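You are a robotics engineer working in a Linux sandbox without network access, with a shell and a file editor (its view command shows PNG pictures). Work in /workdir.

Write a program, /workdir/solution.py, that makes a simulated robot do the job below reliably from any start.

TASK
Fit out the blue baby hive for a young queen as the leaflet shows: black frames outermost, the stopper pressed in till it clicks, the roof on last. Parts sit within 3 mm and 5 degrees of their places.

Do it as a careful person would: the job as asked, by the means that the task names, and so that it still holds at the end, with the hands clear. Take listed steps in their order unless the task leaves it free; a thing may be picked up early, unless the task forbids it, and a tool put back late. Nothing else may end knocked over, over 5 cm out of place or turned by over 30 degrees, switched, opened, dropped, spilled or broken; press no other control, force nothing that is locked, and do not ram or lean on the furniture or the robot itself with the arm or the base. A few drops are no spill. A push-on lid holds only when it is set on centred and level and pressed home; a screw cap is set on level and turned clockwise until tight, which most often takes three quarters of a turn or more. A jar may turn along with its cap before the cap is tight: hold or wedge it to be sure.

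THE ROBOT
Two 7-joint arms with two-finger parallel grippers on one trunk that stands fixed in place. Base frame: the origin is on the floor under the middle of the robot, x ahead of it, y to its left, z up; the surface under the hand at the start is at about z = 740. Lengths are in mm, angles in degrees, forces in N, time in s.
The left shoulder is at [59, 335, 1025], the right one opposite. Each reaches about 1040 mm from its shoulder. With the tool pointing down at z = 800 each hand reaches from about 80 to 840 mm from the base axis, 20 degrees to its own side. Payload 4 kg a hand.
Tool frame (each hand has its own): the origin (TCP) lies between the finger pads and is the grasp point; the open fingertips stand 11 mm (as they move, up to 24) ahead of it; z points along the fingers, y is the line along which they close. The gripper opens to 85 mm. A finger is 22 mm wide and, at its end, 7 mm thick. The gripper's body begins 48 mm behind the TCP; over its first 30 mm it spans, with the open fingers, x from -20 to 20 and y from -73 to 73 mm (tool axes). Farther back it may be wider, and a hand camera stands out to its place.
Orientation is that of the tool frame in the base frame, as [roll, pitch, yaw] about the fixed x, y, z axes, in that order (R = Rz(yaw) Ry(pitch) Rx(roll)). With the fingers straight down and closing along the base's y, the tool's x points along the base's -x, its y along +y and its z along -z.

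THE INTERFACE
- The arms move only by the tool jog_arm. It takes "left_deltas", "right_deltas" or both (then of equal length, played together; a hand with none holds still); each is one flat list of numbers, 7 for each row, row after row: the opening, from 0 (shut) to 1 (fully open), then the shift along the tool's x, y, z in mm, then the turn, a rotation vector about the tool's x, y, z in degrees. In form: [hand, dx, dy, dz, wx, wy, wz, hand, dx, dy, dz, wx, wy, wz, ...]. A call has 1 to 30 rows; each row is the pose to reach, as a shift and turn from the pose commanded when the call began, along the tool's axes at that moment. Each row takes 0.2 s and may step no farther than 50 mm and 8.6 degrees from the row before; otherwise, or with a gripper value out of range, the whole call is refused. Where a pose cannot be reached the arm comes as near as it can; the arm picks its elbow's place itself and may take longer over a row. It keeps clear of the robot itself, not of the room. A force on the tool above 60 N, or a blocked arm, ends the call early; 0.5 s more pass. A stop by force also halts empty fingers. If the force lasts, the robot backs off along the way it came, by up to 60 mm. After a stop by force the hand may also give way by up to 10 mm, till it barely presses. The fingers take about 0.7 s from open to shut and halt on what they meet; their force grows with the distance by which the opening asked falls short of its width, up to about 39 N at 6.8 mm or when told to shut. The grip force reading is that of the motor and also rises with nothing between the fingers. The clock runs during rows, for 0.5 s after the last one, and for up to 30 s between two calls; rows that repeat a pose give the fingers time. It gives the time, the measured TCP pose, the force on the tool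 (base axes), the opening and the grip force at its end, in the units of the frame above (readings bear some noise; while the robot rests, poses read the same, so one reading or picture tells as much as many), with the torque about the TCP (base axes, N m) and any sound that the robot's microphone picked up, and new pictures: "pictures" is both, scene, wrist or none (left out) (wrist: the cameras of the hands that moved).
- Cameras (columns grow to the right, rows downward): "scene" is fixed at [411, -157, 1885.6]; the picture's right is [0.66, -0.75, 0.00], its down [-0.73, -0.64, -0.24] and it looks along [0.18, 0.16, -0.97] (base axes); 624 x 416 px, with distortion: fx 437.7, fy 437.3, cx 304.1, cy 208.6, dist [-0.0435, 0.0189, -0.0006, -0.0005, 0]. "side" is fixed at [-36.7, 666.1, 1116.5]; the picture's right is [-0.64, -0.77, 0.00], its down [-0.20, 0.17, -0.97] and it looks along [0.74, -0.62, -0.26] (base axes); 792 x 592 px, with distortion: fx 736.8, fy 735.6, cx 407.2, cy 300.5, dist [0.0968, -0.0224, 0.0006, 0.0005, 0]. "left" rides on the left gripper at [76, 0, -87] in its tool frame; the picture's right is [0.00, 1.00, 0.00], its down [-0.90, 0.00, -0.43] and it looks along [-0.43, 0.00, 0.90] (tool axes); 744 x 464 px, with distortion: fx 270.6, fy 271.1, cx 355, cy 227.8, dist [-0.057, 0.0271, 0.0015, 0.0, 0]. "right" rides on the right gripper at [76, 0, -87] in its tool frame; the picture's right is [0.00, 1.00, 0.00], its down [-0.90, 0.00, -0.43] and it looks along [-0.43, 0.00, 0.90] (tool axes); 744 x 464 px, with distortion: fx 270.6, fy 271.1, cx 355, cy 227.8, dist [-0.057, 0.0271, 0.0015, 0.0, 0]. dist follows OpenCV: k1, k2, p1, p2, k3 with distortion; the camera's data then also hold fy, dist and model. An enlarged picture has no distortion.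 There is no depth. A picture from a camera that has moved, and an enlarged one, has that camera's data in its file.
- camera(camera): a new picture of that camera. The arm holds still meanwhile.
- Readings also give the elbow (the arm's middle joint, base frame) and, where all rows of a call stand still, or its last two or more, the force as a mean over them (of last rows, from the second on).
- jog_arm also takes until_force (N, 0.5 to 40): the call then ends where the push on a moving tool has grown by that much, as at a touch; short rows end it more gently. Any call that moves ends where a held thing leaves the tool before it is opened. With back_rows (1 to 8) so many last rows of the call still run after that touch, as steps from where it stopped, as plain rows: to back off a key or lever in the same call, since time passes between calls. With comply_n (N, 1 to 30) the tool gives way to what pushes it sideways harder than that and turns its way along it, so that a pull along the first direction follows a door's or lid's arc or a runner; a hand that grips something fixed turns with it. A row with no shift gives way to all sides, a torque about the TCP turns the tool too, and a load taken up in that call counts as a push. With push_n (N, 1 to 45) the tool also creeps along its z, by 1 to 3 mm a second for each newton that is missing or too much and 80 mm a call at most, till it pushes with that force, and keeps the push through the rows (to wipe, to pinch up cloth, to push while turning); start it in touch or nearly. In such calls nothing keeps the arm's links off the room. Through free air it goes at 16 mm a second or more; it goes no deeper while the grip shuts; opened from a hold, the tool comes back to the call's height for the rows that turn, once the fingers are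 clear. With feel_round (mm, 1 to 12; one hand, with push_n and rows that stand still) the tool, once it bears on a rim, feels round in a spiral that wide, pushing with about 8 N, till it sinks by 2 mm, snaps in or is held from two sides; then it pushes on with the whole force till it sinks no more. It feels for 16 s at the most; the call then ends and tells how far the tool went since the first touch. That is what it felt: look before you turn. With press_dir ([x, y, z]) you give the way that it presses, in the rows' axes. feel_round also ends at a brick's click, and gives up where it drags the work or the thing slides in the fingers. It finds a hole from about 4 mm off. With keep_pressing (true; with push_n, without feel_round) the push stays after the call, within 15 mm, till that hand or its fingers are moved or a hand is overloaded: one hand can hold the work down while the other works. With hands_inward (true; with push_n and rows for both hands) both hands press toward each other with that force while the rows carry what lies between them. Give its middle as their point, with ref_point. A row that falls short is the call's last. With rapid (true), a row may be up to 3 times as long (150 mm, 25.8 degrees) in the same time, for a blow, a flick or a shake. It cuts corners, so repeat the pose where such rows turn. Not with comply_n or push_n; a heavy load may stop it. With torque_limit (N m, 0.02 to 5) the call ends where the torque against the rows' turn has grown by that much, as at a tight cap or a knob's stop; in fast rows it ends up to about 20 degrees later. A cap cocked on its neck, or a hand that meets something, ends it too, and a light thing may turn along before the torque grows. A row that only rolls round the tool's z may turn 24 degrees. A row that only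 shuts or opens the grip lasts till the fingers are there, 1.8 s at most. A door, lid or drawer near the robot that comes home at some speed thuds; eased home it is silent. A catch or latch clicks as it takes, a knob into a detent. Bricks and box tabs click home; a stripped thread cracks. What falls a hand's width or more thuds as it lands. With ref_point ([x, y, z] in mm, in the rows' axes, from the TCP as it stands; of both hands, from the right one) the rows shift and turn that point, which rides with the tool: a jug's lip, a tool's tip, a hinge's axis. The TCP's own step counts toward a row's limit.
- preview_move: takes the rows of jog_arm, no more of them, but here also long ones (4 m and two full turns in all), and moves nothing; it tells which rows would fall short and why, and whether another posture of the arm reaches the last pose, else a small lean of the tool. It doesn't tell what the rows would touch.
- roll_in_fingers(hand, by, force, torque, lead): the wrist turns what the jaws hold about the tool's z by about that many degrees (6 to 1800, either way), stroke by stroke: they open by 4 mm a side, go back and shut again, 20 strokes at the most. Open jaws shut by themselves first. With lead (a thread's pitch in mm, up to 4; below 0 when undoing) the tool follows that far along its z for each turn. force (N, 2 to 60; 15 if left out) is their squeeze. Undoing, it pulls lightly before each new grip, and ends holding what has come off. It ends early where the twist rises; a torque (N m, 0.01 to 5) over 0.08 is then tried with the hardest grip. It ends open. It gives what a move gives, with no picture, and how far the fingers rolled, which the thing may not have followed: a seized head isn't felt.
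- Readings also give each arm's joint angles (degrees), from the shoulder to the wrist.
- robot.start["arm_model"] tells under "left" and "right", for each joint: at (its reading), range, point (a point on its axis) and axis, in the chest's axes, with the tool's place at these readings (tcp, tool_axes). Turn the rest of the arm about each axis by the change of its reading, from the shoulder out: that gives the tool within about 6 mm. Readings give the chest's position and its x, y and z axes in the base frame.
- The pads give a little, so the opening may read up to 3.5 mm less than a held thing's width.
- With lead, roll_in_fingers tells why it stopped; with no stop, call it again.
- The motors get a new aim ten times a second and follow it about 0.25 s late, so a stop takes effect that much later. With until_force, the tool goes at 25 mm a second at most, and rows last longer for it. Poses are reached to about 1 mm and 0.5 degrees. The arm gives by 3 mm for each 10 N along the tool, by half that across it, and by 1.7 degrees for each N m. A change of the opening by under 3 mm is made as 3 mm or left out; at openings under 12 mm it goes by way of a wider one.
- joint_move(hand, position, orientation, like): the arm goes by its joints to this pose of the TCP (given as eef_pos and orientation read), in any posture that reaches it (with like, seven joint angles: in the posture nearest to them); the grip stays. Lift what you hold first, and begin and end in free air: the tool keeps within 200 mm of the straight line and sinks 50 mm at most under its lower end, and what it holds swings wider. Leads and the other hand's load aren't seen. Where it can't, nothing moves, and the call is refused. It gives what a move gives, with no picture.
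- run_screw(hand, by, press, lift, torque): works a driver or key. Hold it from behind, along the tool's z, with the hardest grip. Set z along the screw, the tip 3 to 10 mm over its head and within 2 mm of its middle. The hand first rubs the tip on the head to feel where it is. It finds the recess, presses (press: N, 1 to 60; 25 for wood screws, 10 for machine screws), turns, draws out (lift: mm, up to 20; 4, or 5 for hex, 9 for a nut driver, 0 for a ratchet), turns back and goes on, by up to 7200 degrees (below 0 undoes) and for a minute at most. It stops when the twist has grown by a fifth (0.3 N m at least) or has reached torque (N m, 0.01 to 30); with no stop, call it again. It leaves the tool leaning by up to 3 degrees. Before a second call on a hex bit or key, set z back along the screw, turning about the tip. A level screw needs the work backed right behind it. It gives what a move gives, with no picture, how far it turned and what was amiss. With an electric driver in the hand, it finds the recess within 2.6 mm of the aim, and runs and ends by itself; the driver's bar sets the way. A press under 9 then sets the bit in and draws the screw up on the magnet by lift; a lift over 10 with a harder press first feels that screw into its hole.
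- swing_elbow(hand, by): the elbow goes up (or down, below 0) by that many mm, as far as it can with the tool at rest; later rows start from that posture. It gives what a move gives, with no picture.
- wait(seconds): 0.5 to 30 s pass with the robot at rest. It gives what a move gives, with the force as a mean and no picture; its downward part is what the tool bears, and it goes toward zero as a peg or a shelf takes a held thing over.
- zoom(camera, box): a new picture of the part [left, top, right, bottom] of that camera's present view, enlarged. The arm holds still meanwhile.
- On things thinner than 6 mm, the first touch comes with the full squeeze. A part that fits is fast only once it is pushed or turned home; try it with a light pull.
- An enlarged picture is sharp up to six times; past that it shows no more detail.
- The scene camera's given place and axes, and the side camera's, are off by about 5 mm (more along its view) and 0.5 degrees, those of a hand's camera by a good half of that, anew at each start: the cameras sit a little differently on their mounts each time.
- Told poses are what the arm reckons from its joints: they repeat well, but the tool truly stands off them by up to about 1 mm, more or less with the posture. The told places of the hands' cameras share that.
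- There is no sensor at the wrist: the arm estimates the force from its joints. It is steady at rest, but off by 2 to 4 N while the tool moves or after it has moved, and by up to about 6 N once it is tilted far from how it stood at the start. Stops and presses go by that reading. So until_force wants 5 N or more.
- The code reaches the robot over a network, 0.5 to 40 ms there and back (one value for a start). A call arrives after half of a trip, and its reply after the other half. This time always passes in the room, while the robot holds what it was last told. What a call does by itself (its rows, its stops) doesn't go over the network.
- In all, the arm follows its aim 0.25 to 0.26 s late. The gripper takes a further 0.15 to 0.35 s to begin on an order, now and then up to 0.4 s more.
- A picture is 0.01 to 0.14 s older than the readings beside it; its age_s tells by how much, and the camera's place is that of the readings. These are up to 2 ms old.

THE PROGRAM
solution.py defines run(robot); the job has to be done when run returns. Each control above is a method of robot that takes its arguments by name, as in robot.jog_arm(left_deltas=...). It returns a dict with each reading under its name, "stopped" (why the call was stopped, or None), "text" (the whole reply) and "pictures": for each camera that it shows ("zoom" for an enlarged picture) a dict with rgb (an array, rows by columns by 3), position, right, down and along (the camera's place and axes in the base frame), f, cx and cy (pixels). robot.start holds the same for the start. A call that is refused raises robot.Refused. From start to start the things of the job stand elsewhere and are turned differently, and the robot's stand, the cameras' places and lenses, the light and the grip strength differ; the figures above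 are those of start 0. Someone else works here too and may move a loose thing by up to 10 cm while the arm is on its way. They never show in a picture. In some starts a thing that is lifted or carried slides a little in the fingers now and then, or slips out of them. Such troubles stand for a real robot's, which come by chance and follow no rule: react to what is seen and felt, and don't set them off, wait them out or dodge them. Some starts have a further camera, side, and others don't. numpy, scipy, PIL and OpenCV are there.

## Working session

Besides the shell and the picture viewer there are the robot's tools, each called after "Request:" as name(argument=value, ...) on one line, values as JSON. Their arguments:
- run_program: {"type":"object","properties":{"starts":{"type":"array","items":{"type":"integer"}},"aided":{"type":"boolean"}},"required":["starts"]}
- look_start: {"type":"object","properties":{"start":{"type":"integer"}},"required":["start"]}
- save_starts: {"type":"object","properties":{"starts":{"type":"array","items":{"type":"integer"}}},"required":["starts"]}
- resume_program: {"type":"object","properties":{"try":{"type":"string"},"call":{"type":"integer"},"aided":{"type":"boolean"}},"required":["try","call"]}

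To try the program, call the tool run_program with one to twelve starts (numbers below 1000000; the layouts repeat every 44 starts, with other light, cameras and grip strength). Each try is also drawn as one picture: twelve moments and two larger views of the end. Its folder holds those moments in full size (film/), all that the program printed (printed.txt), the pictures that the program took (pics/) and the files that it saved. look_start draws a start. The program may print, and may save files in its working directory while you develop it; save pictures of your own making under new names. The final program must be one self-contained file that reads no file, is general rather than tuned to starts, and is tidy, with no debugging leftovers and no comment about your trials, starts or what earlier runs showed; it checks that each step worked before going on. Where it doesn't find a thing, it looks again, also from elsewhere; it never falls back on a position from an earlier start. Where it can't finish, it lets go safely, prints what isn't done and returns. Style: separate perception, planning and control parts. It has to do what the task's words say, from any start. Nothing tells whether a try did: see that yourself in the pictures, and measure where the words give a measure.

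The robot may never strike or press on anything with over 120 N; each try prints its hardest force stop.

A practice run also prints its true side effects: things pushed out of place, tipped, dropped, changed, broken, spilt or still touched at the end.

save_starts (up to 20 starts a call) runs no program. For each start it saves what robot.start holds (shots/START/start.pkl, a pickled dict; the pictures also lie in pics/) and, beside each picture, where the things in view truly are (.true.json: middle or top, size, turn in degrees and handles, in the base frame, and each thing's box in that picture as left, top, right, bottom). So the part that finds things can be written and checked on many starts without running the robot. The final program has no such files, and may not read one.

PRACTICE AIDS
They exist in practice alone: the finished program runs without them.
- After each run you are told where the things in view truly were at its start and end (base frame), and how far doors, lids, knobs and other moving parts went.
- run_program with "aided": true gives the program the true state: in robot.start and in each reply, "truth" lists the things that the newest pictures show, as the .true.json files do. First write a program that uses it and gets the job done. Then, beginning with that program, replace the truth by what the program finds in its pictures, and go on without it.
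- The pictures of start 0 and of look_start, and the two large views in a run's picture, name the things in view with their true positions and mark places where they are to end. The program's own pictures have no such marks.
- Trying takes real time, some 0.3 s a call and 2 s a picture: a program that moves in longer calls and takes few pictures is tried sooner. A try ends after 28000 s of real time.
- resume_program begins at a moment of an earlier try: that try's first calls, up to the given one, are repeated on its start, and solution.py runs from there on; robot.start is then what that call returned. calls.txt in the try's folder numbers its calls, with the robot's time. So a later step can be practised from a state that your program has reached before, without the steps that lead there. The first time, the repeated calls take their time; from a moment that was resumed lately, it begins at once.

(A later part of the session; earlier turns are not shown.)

```bash
cd /workdir && ls && wc -l src/*.py && ls runs | tail -30 && cat dev/dp.py dev/drop.py dev/build.py
```

```text
dev
m.png
pics
runs
shots
solution.py
src
src_v1
src_v2
start0
    86 src/a_geom.py
   142 src/b_shape.py
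   223 src/c_kit.py
   394 src/d_vision.py
   193 src/e_hunt.py
   178 src/f_scene.py
   289 src/g_plan.py
   248 src/h_pick.py
   225 src/i_control.py
   580 src/j_job.py
  2558 total
008_start9
009_start1
010_start1
011_start1
011_start3
012_start1
013_start1
014_start1
015_start1
015_start3
015_start4
016_start1
017_start1
018_start0
018_start10
018_start11
018_start13
018_start15
018_start16
018_start2
018_start5
018_start6
018_start7
018_start8
018_start9
019_start0
020_start0
020_start13
020_start2
020_start6
DROP_SEED = 0; DROP_P = {'*': 0.45}
# practice only: lets chosen parts go in mid-carry, to exercise the recovery
DEV['dropped'] = []; DEV['tail'] = 1500
_place = Job.place
def place(s, step):
    rng = DEV.setdefault('rng', np.random.default_rng(int(abs(s.robot.start['left_eef_pos'][0] * 977 + s.robot.start['right_eef_pos'][1] * 131)) + DROP_SEED))
    if step not in DEV['dropped'] and step not in DEV.setdefault('spared', []):
        if rng.random() < DROP_P.get(step.part.name, DROP_P['*']):
            DEV['dropped'].append(step); arm = s.worker
            start, over = arm.raised(arm.aim), arm.raised(arm.tool_for(step.target(step.gates[0])))
            path = eased_path(arm.aim, start, 30) + eased_path(start, over, 30)
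            k = int(rng.integers(5, len(path) - 1)); path = path[:k + 3][-MOST_ROWS:] if len(path[:k + 3]) > MOST_ROWS and False else path[:k + 3]
            if len(path) > MOST_ROWS: arm._play(path[:-20]); k -= len(path) - 20; path = path[-20:]
            back = inv(arm.aim); wide = min(FULL_OPENING, arm.grip.width + 8)
            rows = [float(v) for i, t in enumerate(path) for v in ((wide if i >= k else arm.opening) / FULL_OPENING, *to_twist(back @ t))]
            reply = s.robot.jog_arm(**{arm.hand + '_deltas': rows}); arm.opening = wide; arm.aim = path[-1]
            arm.readings.update(reply); step.part.pose = arm.pose @ arm.hold; arm.load = None
            raise Slipped('DROP %s at %s' % (step.part.name, step.part.middle().round()))
        DEV['spared'].append(step)
    return _place(s, step)
Job.place = place
"""python3 dev/build.py [extra.py ...] [RUN:CALL] : concatenates src + dev hooks into solution.py; 'final' for no hooks"""
import sys,glob
src=''.join(open(f).read() for f in sorted(glob.glob('/workdir/src/[a-z]_*.py')))
if sys.argv[1:]!=['final']:
    for f in ['hooks.py']+sys.argv[1:]:
        if ':' in f:
            run,call=f.split(':'); d=sorted(glob.glob('/workdir/runs/'+run+'*'))[-1]
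            src+='\n\nSTATE = '+open(f'{d}/state_{call}.txt').read()+f'\nDEV["calls"] = {call}\n'+open('/workdir/dev/resume.py').read()
        else: src+='\n\n'+open('/workdir/dev/'+f).read()
open('/workdir/solution.py','w').write(src)
compile(src,'solution.py','exec'); print(len(src.splitlines()),'lines')
```

```bash
cd /workdir && cat src/j_job.py
```

```text
# ======================================================================
# The job
# ======================================================================

TOUCH = 6.0
ATTEMPTS = 5
TOLERANCE = (3.0, 5.0)
DITHER = ((0, 0), (0, 0), (0, -0.7), (0, 0.7), (0.7, 0), (-0.7, 0), (0.8, 0.8), (-0.8, -0.8))
DRAG_FORCE = 8.0
FARTHEST_X = 870.0
PRESSES = (20, 30, 40, 45)
SEARCH_PLACES = ((0, 0, 0), (0, 0, 35), (0, 130, 0), (0, -130, 0), (110, 0, 0), (-110, 0, 0))


def around(point, reach):
    return (point[0] - reach, point[0] + reach), (point[1] - reach, point[1] + reach)


def cube(middle, half):
    return middle + np.array(list(product(both(half), repeat=3)))


class Job:
    def __init__(self, robot):
        readings = dict(robot.start)
        self.robot = robot
        self.left, self.right = (Arm(robot, readings, hand, self.skyline) for hand in ("left", "right"))
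        self.left.partner, self.right.partner = self.right, self.left
        self.worker = self.left
        self.scene = Scene()
        self.steps = leaflet(self.scene)
        self.done = []
        self.hive_origin = None
        self.taken_from = None
        self.strays = set()

    def skyline(self):
        return self.scene.skyline([self.left.load, self.right.load])

    def usual_arm(self, part):
        return self.right if part in self.scene.top_parts else self.left

    def put_to_work(self, chain):
        """Makes the arm with this chain the worker."""
        if self.worker.chain is not chain:
            self.park(self.worker)
            self.worker = self.worker.partner
        return self.worker

    def surroundings(self, part):
        return Surroundings(part, self.scene.others(part), self.scene.table, self.skyline())

    def open_steps(self):
        return [step for step in self.steps if step not in self.done]

    # ---------------------------------------------------------------- finding things

    def park(self, arm):
        if gap(arm.aim, arm.home)[0] > 5:
            arm.travel(arm.home)

    def overview(self, arm, spot, turned_by=0.0):
        """Two views of the table round a spot, from places side by side."""
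        spot = np.r_[spot[:2], TABLE_Z + 40]
        middle = arm.viewpoint(spot, 350, arm.bearing(spot) / 2 + turned_by, 10)
        corners = spot + np.array(list(product(both(170), both(200), (-40, 60))))
        views = []
        for aside in both(70 * arm.side):
            arm.travel(middle @ shift(y=aside))
            views.append(arm.look(corners))
        return views

    def views_round(self, arm, spot, half):
        """Views of a cube round a spot from the left, from above, from the right and from the front."""
        views = []
        for turned_by, elevation in ((-55, 35), (0, 0), (55, 35), (0, 40)):
            distance = (self.skyline() + 130 - spot[2]) / np.cos(np.radians(elevation))
            arm.travel(arm.viewpoint(spot, max(distance, 200), arm.bearing(spot) + turned_by, elevation))
            views.append(arm.look(cube(spot, half)))
        return views

    def find(self, arm, things, spot, spread=STANDING, places=SEARCH_PLACES):
        """Searches for upright things round a spot, then from elsewhere; returns those not found."""
        missing = list(things)
        for x, y, turned_by in places:
            if missing:
                middle = np.add(spot[:2], (x, y))
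                views = self.overview(arm, middle, arm.side * turned_by)
                missing = [thing for thing in missing
                           if not self.scene.search(views, thing, around(middle, 220), spread)]
        return missing

    def find_hive(self, arm, spot, spread=STANDING):
        if self.find(arm, [self.scene.hive], spot, spread):
            raise Trouble("the hive was not found")

    def locate(self, part):
        """Finds a lost part however it lies: round where it was last seen, then farther off."""
        scene = self.scene
        self.strays.add(part)
        for x, y, _ in SEARCH_PLACES if scene.palettes[part.shape] else ():
            last = scene.last_seen[part]
            spot = np.r_[last.middle()[:2] + (x, y), TABLE_Z + 50]
            arm = self.usual_arm(part)
            arm = arm.partner if (spot[1] - scene.hive.middle()[1]) * arm.side < -90 else arm
            self.put_to_work(arm.chain)
            self.park(arm.partner)
            arm.set_opening(FULL_OPENING)
            views = self.views_round(arm, spot, 150)
            for base in (scene.hive, scene.board):
                if base.pose is not None:
                    scene.track(views, base, NUDGED, SHOVED)
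            places = [step.target() for step in self.steps if step.part is part and step.base.pose is not None]
            low, high = np.minimum(spot + [(-200, -200, -50), (200, 200, 150)], (FARTHEST_X, np.inf, np.inf))
            likely = scene.hunt(views, part, low, high, [scene.landing(last), *places])
            if not likely or likely[0][1].edges < 0.4:
                continue
            middle, half = likely[0][0].middle(), part.shape.radius
            views = self.views_round(arm, middle, half)
            likely = scene.hunt(views, part, middle - half, middle + half,
                                [trial.pose for trial, _ in likely[:3]] + places)
            if likely and likely[0][1].proves:
                part.pose = likely[0][0].pose
                return
        raise Trouble(f"the {part.name} was not found")

    def find_table_edge(self, y):
        """Measures the table's front edge beside a place."""
        arm = self.put_to_work((self.left if y > -100 else self.right).chain)
        front = min(thing.box()[:, 0].min() for thing in self.scene.known())
        self.park(arm.partner)
        arm.set_opening(FULL_OPENING)
        for aside in (0, 100, -100):
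            spot = front, y + aside
            if self.scene.find_table_edge(self.overview(arm, spot), spot):
                return
        raise Trouble("the table's edge was not found")

    def calibrate(self, arm):
        """Finds how the hand's camera sits on its mount, from several views of the hive."""
        hive = self.scene.hive
        for _ in range(ATTEMPTS):
            sightings = []
            for heading, elevation, distance in ((-55, 40, 300), (-20, 12, 230), (15, 45, 280), (-10, 25, 340)):
                arm.travel(arm.viewpoint(hive.points((0, 0, 90)), distance, arm.side * heading, elevation))
                view = arm.look(hive.box(8))
                if not self.scene.confirm([view], hive, ROUGHLY):
                    self.find_hive(arm, hive.middle(), ROUGHLY)
                    break
                sightings.append((view.told, inv(view.pose) @ hive.pose))
            else:
                arm.mount = mount_error(sightings, hive)
                return
        raise Trouble("the hive could not be measured")

    def take_stock(self, arm, spot, places=SEARCH_PLACES):
        """Finds all the parts that this hand has yet to fit."""
        scene = self.scene
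        loose = [step.part for step in self.open_steps() if self.usual_arm(step.part) is arm]
        parts = [part for part in scene.inner_parts + scene.top_parts if part in loose]
        things = [scene.board] * (arm is self.left) + parts
        for thing in things:
            scene.lose(thing)
        for thing in self.find(arm, things, spot, places=places):
            if thing in parts:
                self.locate(thing)
        for part in parts:
            if part.symmetry < 360:
                part.face(yaw_of(scene.hive.pose))
        fondants = [fondant for fondant in scene.fondants if fondant in parts]
        nearest_first = sorted((fondant.pose for fondant in fondants), key=lambda found: found[0, 3])
        for fondant, found in zip(fondants, nearest_first):
            fondant.pose = found

    def survey(self):
        hive = self.scene.hive
        for arm in (self.left, self.right):
            arm.set_opening(FULL_OPENING)
            arm.swing(arm.home)
        self.find_hive(self.right, (700, 0), ROUGHLY)
        self.calibrate(self.right)
        self.take_stock(self.right, (680, hive.middle()[1] - 350))
        self.park(self.right)
        self.calibrate(self.left)
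        self.take_stock(self.left, (670, hive.middle()[1] + 320))
        self.hive_origin = hive.pose

    def sight(self, arm, thing, tool):
        """Measures a thing from round a grasp; tells whether it is still there."""
        arm.set_opening(FULL_OPENING)
        if lean_of(thing.pose) > 8 or (thing.pose @ tool)[2, 0] < 0:
            return self.scene.confirm_fallen(self.views_round(arm, thing.middle(), thing.shape.radius), thing)
        views = []
        for aside in (80.0 * arm.side, 0.0):
            arm.travel(arm.raised(shift(z=40) @ thing.pose @ tool) @ shift(y=aside))
            views.append(arm.look(thing.box(20)))
            if not self.scene.confirm(views, thing):
                return False
        return True

    # ---------------------------------------------------------------- keeping the hive within reach

    def find_hive_again(self, arm):
        hive = self.scene.hive
        self.park(arm.partner)
        self.find_hive(arm, hive.middle())
        self.hive_origin = hive.pose

    def slide_hive(self, plan):
        """Slides the open hive by its end walls till it stands about as planned; tells if it moved."""
        scene, hive, start = self.scene, self.scene.hive, self.scene.hive.pose
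        ends = {arm: (-121.0 * arm.side, 0, 98) for arm in (self.left, self.right) if not arm.load}
        for _ in range(0 if scene.cover in scene.seats else ATTEMPTS):
            goal = plan()
            travels = {arm: np.linalg.norm(apply(goal, end) - hive.points(end)) for arm, end in ends.items()}
            arm = max(travels, key=travels.get)
            if travels[arm] < (12 if near_origin(hive, self.hive_origin) else 6):
                break
            self.park(arm.partner)
            grip = easiest_grip(arm.chain, top_grips(ends[arm], 10), [hive.pose, goal], scene.others(hive))
            tool = grip.tool
            if not self.sight(arm, hive, tool):
                self.find_hive_again(arm)
                continue
            arm.set_opening(grip.approach_opening)
            if arm.move(hive.pose @ tool, touch=TOUCH):
                arm.set_opening(0)
                if arm.spans(grip.width):
                    arm.move(goal @ tool, step=8)
                    hive.pose = arm.pose @ inv(tool)
                arm.set_opening(grip.approach_opening)
            arm.rise()
            arm.set_opening(FULL_OPENING)
            if not scene.confirm([arm.look()], hive, SHOVED):
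                self.find_hive(arm, hive.middle())
        return gap(start, hive.pose)[0] > 10

    def draw_hive_near(self):
        """Brings the hive to where, close to its origin, all places are within easiest reach."""
        steps = self.open_steps()
        chains = [self.usual_arm(step.part).chain for step in steps]
        self.slide_hive(lambda: plan_hive_pose(self.scene, steps, chains, self.hive_origin))

    def look_together(self, arm, own, points):
        """Adds the idle hand's view to a hand's own views and measures the hive in them."""
        watcher = arm.partner
        watching = watcher.look(points)
        watching.pose = watcher.bias @ watching.pose
        change = self.scene.register(own, watching)
        if change is None:
            raise HiveMoved("the hive is not where it was")
        watcher.bias, watching.pose = change @ watcher.bias, change @ watching.pose
        return own + [watching]

    def post(self, arm):
        """Brings the idle hand to where it sees the hive from the side."""
        hive, watcher = self.scene.hive, arm.partner
        heading = yaw_of(hive.pose) + 90 - watcher.side * 63
        target = watcher.viewpoint(hive.points((-20 * watcher.side, 0, 120)), 360, heading, 58)
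        distance, angle = gap(watcher.aim, target)
        if distance > 25 or angle > 8:
            watcher.set_opening(FULL_OPENING)
            watcher.travel(target)
            arm.travel(arm.viewpoint(hive.points((0, 0, RIM_Z)), 220, yaw_of(hive.pose) + 90, 15))
            self.look_together(arm, [arm.look(hive.box(10))], hive.box(25))

    def at_hive(self, step, action=None):
        """Posts the idle hand and does an action at the hive; starts anew if the hive has been moved."""
        arm = self.worker
        for _ in range(ATTEMPTS):
            try:
                self.post(arm)
                return action and action(step)
            except HiveMoved:
                arm.rise()
                self.find_hive_again(arm.partner)
                self.draw_hive_near()
        raise Trouble("the hive could not be kept in sight")

    # ---------------------------------------------------------------- picking up

    def pick(self, fetching):
        """Takes up a part with the hand and by the grip that suit the way it lies."""
        part = fetching.part
        for _ in range(2 * ATTEMPTS):
            pick = fetching.pick(self.surroundings(part))
            if pick is None:
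                if part in self.strays:
                    self.work_loose(fetching)
                self.look_again(part)
            elif not self.sight(self.put_to_work(pick.chain), part, pick.tool(np.eye(4))):
                self.look_again(part)
            else:
                fetching.failed.append(pick.tool(part.pose))
                if self.take_up(self.worker, part, pick):
                    return
        raise Trouble(f"the {part.name} could not be picked up")

    def take_up(self, arm, part, pick):
        """Goes in, grips a part and lifts it a little; draws back and says so if that fails."""
        tool = pick.tool(part.pose)
        arm.set_opening(pick.opening)
        over = arm.raised(pick.entry @ tool)
        if gap(arm.aim, over)[1] > 1 or gap(arm.aim, over)[0] > 45:
            arm.travel(over)
        way_in = [tool] if np.allclose(pick.entry, np.eye(4)) else [pick.entry @ tool, tool]
        if arm.move(*way_in, touch=TOUCH):
            if arm.take(part, pick):
                self.scene.seats.pop(part, None)
                self.taken_from = part.pose
                arm.move(pick.exit @ tool, shift(z=25) @ pick.exit @ tool, step=10)
                return True
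            arm.set_opening(pick.opening)
        arm.move(pick.entry @ arm.aim, step=10)
        arm.rise()
        return False

    def work_loose(self, fetching):
        """Moves a part that no hand can take up: with the hive that it lies in, or by dragging it."""
        part, scene = fetching.part, self.scene
        self.find_table_edge(part.middle()[1])
        if scene.in_hive(part):
            scene.seat(part, scene.hive)
            goal = nearest_hive_pose(scene)
            if near_origin(scene.hive, self.hive_origin) and self.slide_hive(lambda: goal):
                return
        drag = plan_drag(fetching, self.surroundings(part))
        if drag is None:
            raise Trouble(f"the {part.name} lies out of the hands' reach")
        chain, tool, way = drag
        arm, force = self.put_to_work(chain), DRAG_FORCE / (2 if fetching.soft else 1)
        self.park(arm.partner)
        arm.set_opening(0)
        arm.travel(shift(z=6) @ tool)
        arm.press_down(force)
        arm.press_down(force, way)
        arm.rise()
        part.pose = shift(*way) @ part.pose

    def look_again(self, part):
        """Searches for a part that is not where it was: first with those that stood by it, then alone."""
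        arm, scene = self.usual_arm(part), self.scene
        if part in self.strays or part in scene.seats:
            scene.lose(part)
            self.locate(part)
        else:
            self.strays.add(part)
            loose = [step.part.middle() for step in self.open_steps() if self.usual_arm(step.part) is arm]
            self.take_stock(self.put_to_work(arm.chain), np.median(loose, axis=0), SEARCH_PLACES[:2])

    def measure_load(self, arm, views):
        """Fits the part that an arm holds; tells whether the views show it in the fingers."""
        part, grip = arm.load, arm.grip
        part.pose = arm.pose @ grip.centred(arm.hold)
        if not self.scene.track(views, part, grip.play(2, 2), grip.play(6, 8), grip.play(10, 16)):
            return False
        if part.symmetry < 1:
            part.face(yaw_of(arm.pose @ arm.hold))
        arm.hold = inv(arm.pose) @ part.pose
        return True

    def meet(self, pick):
        """Holds the part out to the idle hand, which measures it from two places before its grip."""
        giver, taker, part = self.worker, self.worker.partner, self.worker.load
        tools = {giver: inv(giver.hold), taker: pick.twin @ pick.grip.tool}
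        meeting = meeting_pose(tools[self.left], tools[self.right], part.shape.centre,
                               self.skyline() + max(part.shape.radius, 60) + 90)
        self.park(taker)
        taker.set_opening(FULL_OPENING)
        giver.travel(shift(y=150 * giver.side) @ meeting @ tools[giver])
        taker.travel(shift(y=120 * taker.side, z=50) @ meeting @ tools[taker] @ shift(z=-130))
        giver.move(meeting @ tools[giver], step=30)
        views = [taker.look(part.box(25))]
        taker.move(meeting @ tools[taker] @ shift(z=-90), touch=TOUCH)
        views.append(taker.look(part.box(25)))
        if self.measure_load(giver, views):
            return True
        middle, half = giver.pose[:3, 3], 2 * part.shape.radius
        for trial, proof in self.scene.hunt(views, part, middle - half, middle + half, [part.pose])[:1]:
            if proof.proves:
                giver.hold = inv(giver.pose) @ trial.pose
        return False

    def hand_over(self, fetching):
        """Passes the part to the other hand, which takes it by a better grip."""
        giver, taker, part = self.worker, self.worker.partner, fetching.part
        giver.move(giver.raised(giver.aim), step=15)
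        self.measure_load(giver, [giver.look(part.box(25))])
        for _ in range(ATTEMPTS):
            held = replace(giver.grip, tool=inv(giver.hold))
            pick = next(filter(None, (fetching.next_pass(giver.chain, held, room) for room in HAND_ROOMS)), None)
            if pick is None:
                break
            grip = pick.grip.twinned(pick.twin)
            if self.meet(pick) and hands_fit(replace(giver.grip, tool=inv(giver.hold)), grip, 2):
                taker.set_opening(grip.approach_opening)
                tool = part.pose @ grip.tool
                if taker.move(tool @ shift(z=-40), tool, touch=TOUCH) and taker.take(part, pick):
                    giver.let_go(giver.grip.approach_opening)
                    self.worker = taker
            for arm in (giver, taker) if self.worker is taker else (taker, giver):
                if not arm.load:
                    arm.move(arm.aim @ shift(z=-90), step=15)
                arm.move(shift(y=150 * arm.side) @ arm.aim, step=30)
            if self.worker is taker:
                return self.park(giver)
        raise Trouble(f"the {part.name} could not be passed to the other hand")

    def fetch(self, step):
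        """Gets the step's part into a hand, held by one of the grips that can set it in place."""
        arm = self.usual_arm(step.part)
        fetching = Fetching(step, (arm.chain, arm.partner.chain))
        self.pick(fetching)
        for _ in range(ATTEMPTS):
            if self.worker.grip in step.grips:
                return
            self.hand_over(fetching)
        raise Trouble(f"the {step.part.name} could not be turned upright")

    # ---------------------------------------------------------------- putting in place

    def sense(self, step):
        """Measures the held part and what takes it, with the cameras of both hands."""
        arm, part, scene = self.worker, step.part, self.scene
        points = np.r_[part.box(10), scene.hive.box()]
        views = self.look_together(arm, [arm.look(points)], points)
        if step.base is not scene.hive:
            scene.track(views, step.base, NUDGED, least=0.7)
        if not self.measure_load(arm, views):
            raise Trouble(f"the {part.name} is not where it was in the fingers")

    def align(self, step, gate):
        arm = self.worker
        for _ in range(4):
            self.sense(step)
            distance, angle = gap(step.part.pose, step.target(gate))
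            arm.move(arm.tool_for(step.target(gate)), step=10, touch=TOUCH)
            if distance < (5 if gate == step.gates[0] else 2) and angle < 2:
                return

    def lower(self, step, drop):
        """Lowers the part to a height over its place, trying again wherever it catches."""
        arm, last_gate = self.worker, step.gates[-1]
        for x, y in DITHER:
            arm.move(arm.tool_for(step.target((x, y, drop or -1.0))), step=10, touch=TOUCH)
            if arm.grip.soft:
                self.sense(step)
            height = (inv(step.target()) @ step.part.pose)[2, 3]
            if height < drop + 2.5:
                return
            back = (*last_gate[:2], min(height + 6, last_gate[2]))
            arm.move(shift(z=4) @ arm.aim, step=10)
            arm.move(arm.tool_for(step.target(back)), step=10, touch=TOUCH)
            self.align(step, back)
        raise Trouble(f"the {step.part.name} does not go into its place")

    def place(self, step):
        """Sets the held part in its place and lets it go as low as the fingers can reach."""
        arm, part, grip, scene = self.worker, step.part, self.worker.grip, self.scene
        arm.travel(arm.tool_for(step.target(step.gates[0])))
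        self.align(step, step.gates[0])
        for gate in step.gates[1:]:
            arm.move(arm.tool_for(step.target(gate)), step=10, touch=TOUCH)
            self.align(step, gate)
        drop = release_height(arm.tool_for(step.target()), (grip.width, grip.release_opening),
                              scene.others(part))
        self.lower(step, drop)
        arm.let_go(grip.release_opening)
        arm.rise()

    def press_home(self, step):
        """Presses on the stopper with the shut fingers, ever harder, till it clicks."""
        arm, part = self.worker, step.part
        pushes = top_grips((0, 0, part.shape.high[2]), 0, (20, 10, 30, 40))
        tool = part.pose @ easiest_grip(arm.chain, pushes, [shift(z=8) @ part.pose], []).tool
        arm.set_opening(0)
        arm.travel(shift(z=8) @ tool)
        arm.move(shift(z=-3) @ tool, step=5, touch=TOUCH)
        clicked = any(arm.press_down(force) for force in PRESSES)
        arm.rise()
        return clicked

    def inspect(self, step):
        """Looks for a part in or just over its place; tells whether it is there."""
        arm, part, scene = self.worker, step.part, self.scene
        placed = part.at(step.target())
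        top = placed.points(part.shape.centre * (1, 1, 0) + part.shape.high * UP)
        middle = arm.viewpoint(top, 200, yaw_of(placed.pose @ step.grips[0].tool), 15)
        arm.set_opening(FULL_OPENING)
        views = []
        for aside in both(40 * arm.side):
            arm.travel(middle @ shift(y=aside))
            views.append(arm.look(np.r_[placed.box(20), scene.hive.box()]))
        part.pose = placed.pose
        views = self.look_together(arm, views, scene.hive.box(25))
        if step.base is not scene.hive:
            scene.track(views, step.base, NUDGED, least=0.6)
        if not scene.settle(views, part, step.target(), np.arange(0, step.gates[-1][2], 6)):
            scene.lose(part)
            return False
        if part.symmetry < 360:
            part.face(yaw_of(step.target()))
        scene.seat(part, step.base)
        return True

    def sits(self, step):
        """Checks that a part is in its place; presses the stopper till it clicks."""
        if not (self.at_hive(step, self.inspect) and step.within(np.add(TOLERANCE, 1))):
            return False
        if step.part is self.scene.stopper:
            if not (self.press_home(step) and self.at_hive(step, self.inspect)):
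                return False
        return step.grips[0].soft or step.within(TOLERANCE)

    def fit_part(self, step):
        part = step.part
        self.worker = self.usual_arm(part)
        self.at_hive(step)
        for _ in range(ATTEMPTS):
            try:
                if part.pose is None:
                    self.locate(part)
                if not (step.grips[0].soft and step.within((12, 25))):
                    self.fetch(step)
                    self.at_hive(step, self.place)
                if self.sits(step):
                    self.done.append(step)
                    return
            except Slipped as slip:
                print(slip)
                self.scene.lose(part)
                self.worker.rise()
            except Trouble as trouble:
                if not self.worker.load:
                    raise
                print(trouble)
                self.put_down(self.worker)
                self.scene.lose(part)
        raise Trouble(f"the {part.name} does not sit in its place")

    def put_down(self, arm):
        """Sets what a hand holds down where it was taken from."""
        arm.rise()
        spot = self.taken_from
        if gap(arm.load.pose, spot)[1] > 60:
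            spot = pose(arm.load.pose[:3, :3], spot[:3, 3])
        arm.travel(arm.raised(arm.tool_for(spot)))
        arm.move(arm.tool_for(spot), touch=TOUCH)
        arm.let_go(arm.width + 8)
        arm.rise()

    def withdraw(self):
        """Puts down whatever a hand still holds and takes both hands away."""
        for arm in (self.left, self.right):
            try:
                if arm.load:
                    self.put_down(arm)
                self.park(arm)
            except (Trouble, self.robot.Refused) as trouble:
                print(f"The {arm.hand} hand could not be put away: {trouble}")

    def run(self):
        try:
            self.survey()
            self.draw_hive_near()
            for step in self.open_steps():
                self.fit_part(step)
                if not near_origin(self.scene.hive, self.hive_origin):
                    self.draw_hive_near()
            print("Done: the hive is fitted out.")
        except (Trouble, self.robot.Refused) as trouble:
            names = ", ".join(step.part.name for step in self.open_steps())
            print(f"Not done: {names}. Stopped because {trouble}.")
        self.withdraw()


def run(robot):
    Job(robot).run()
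```

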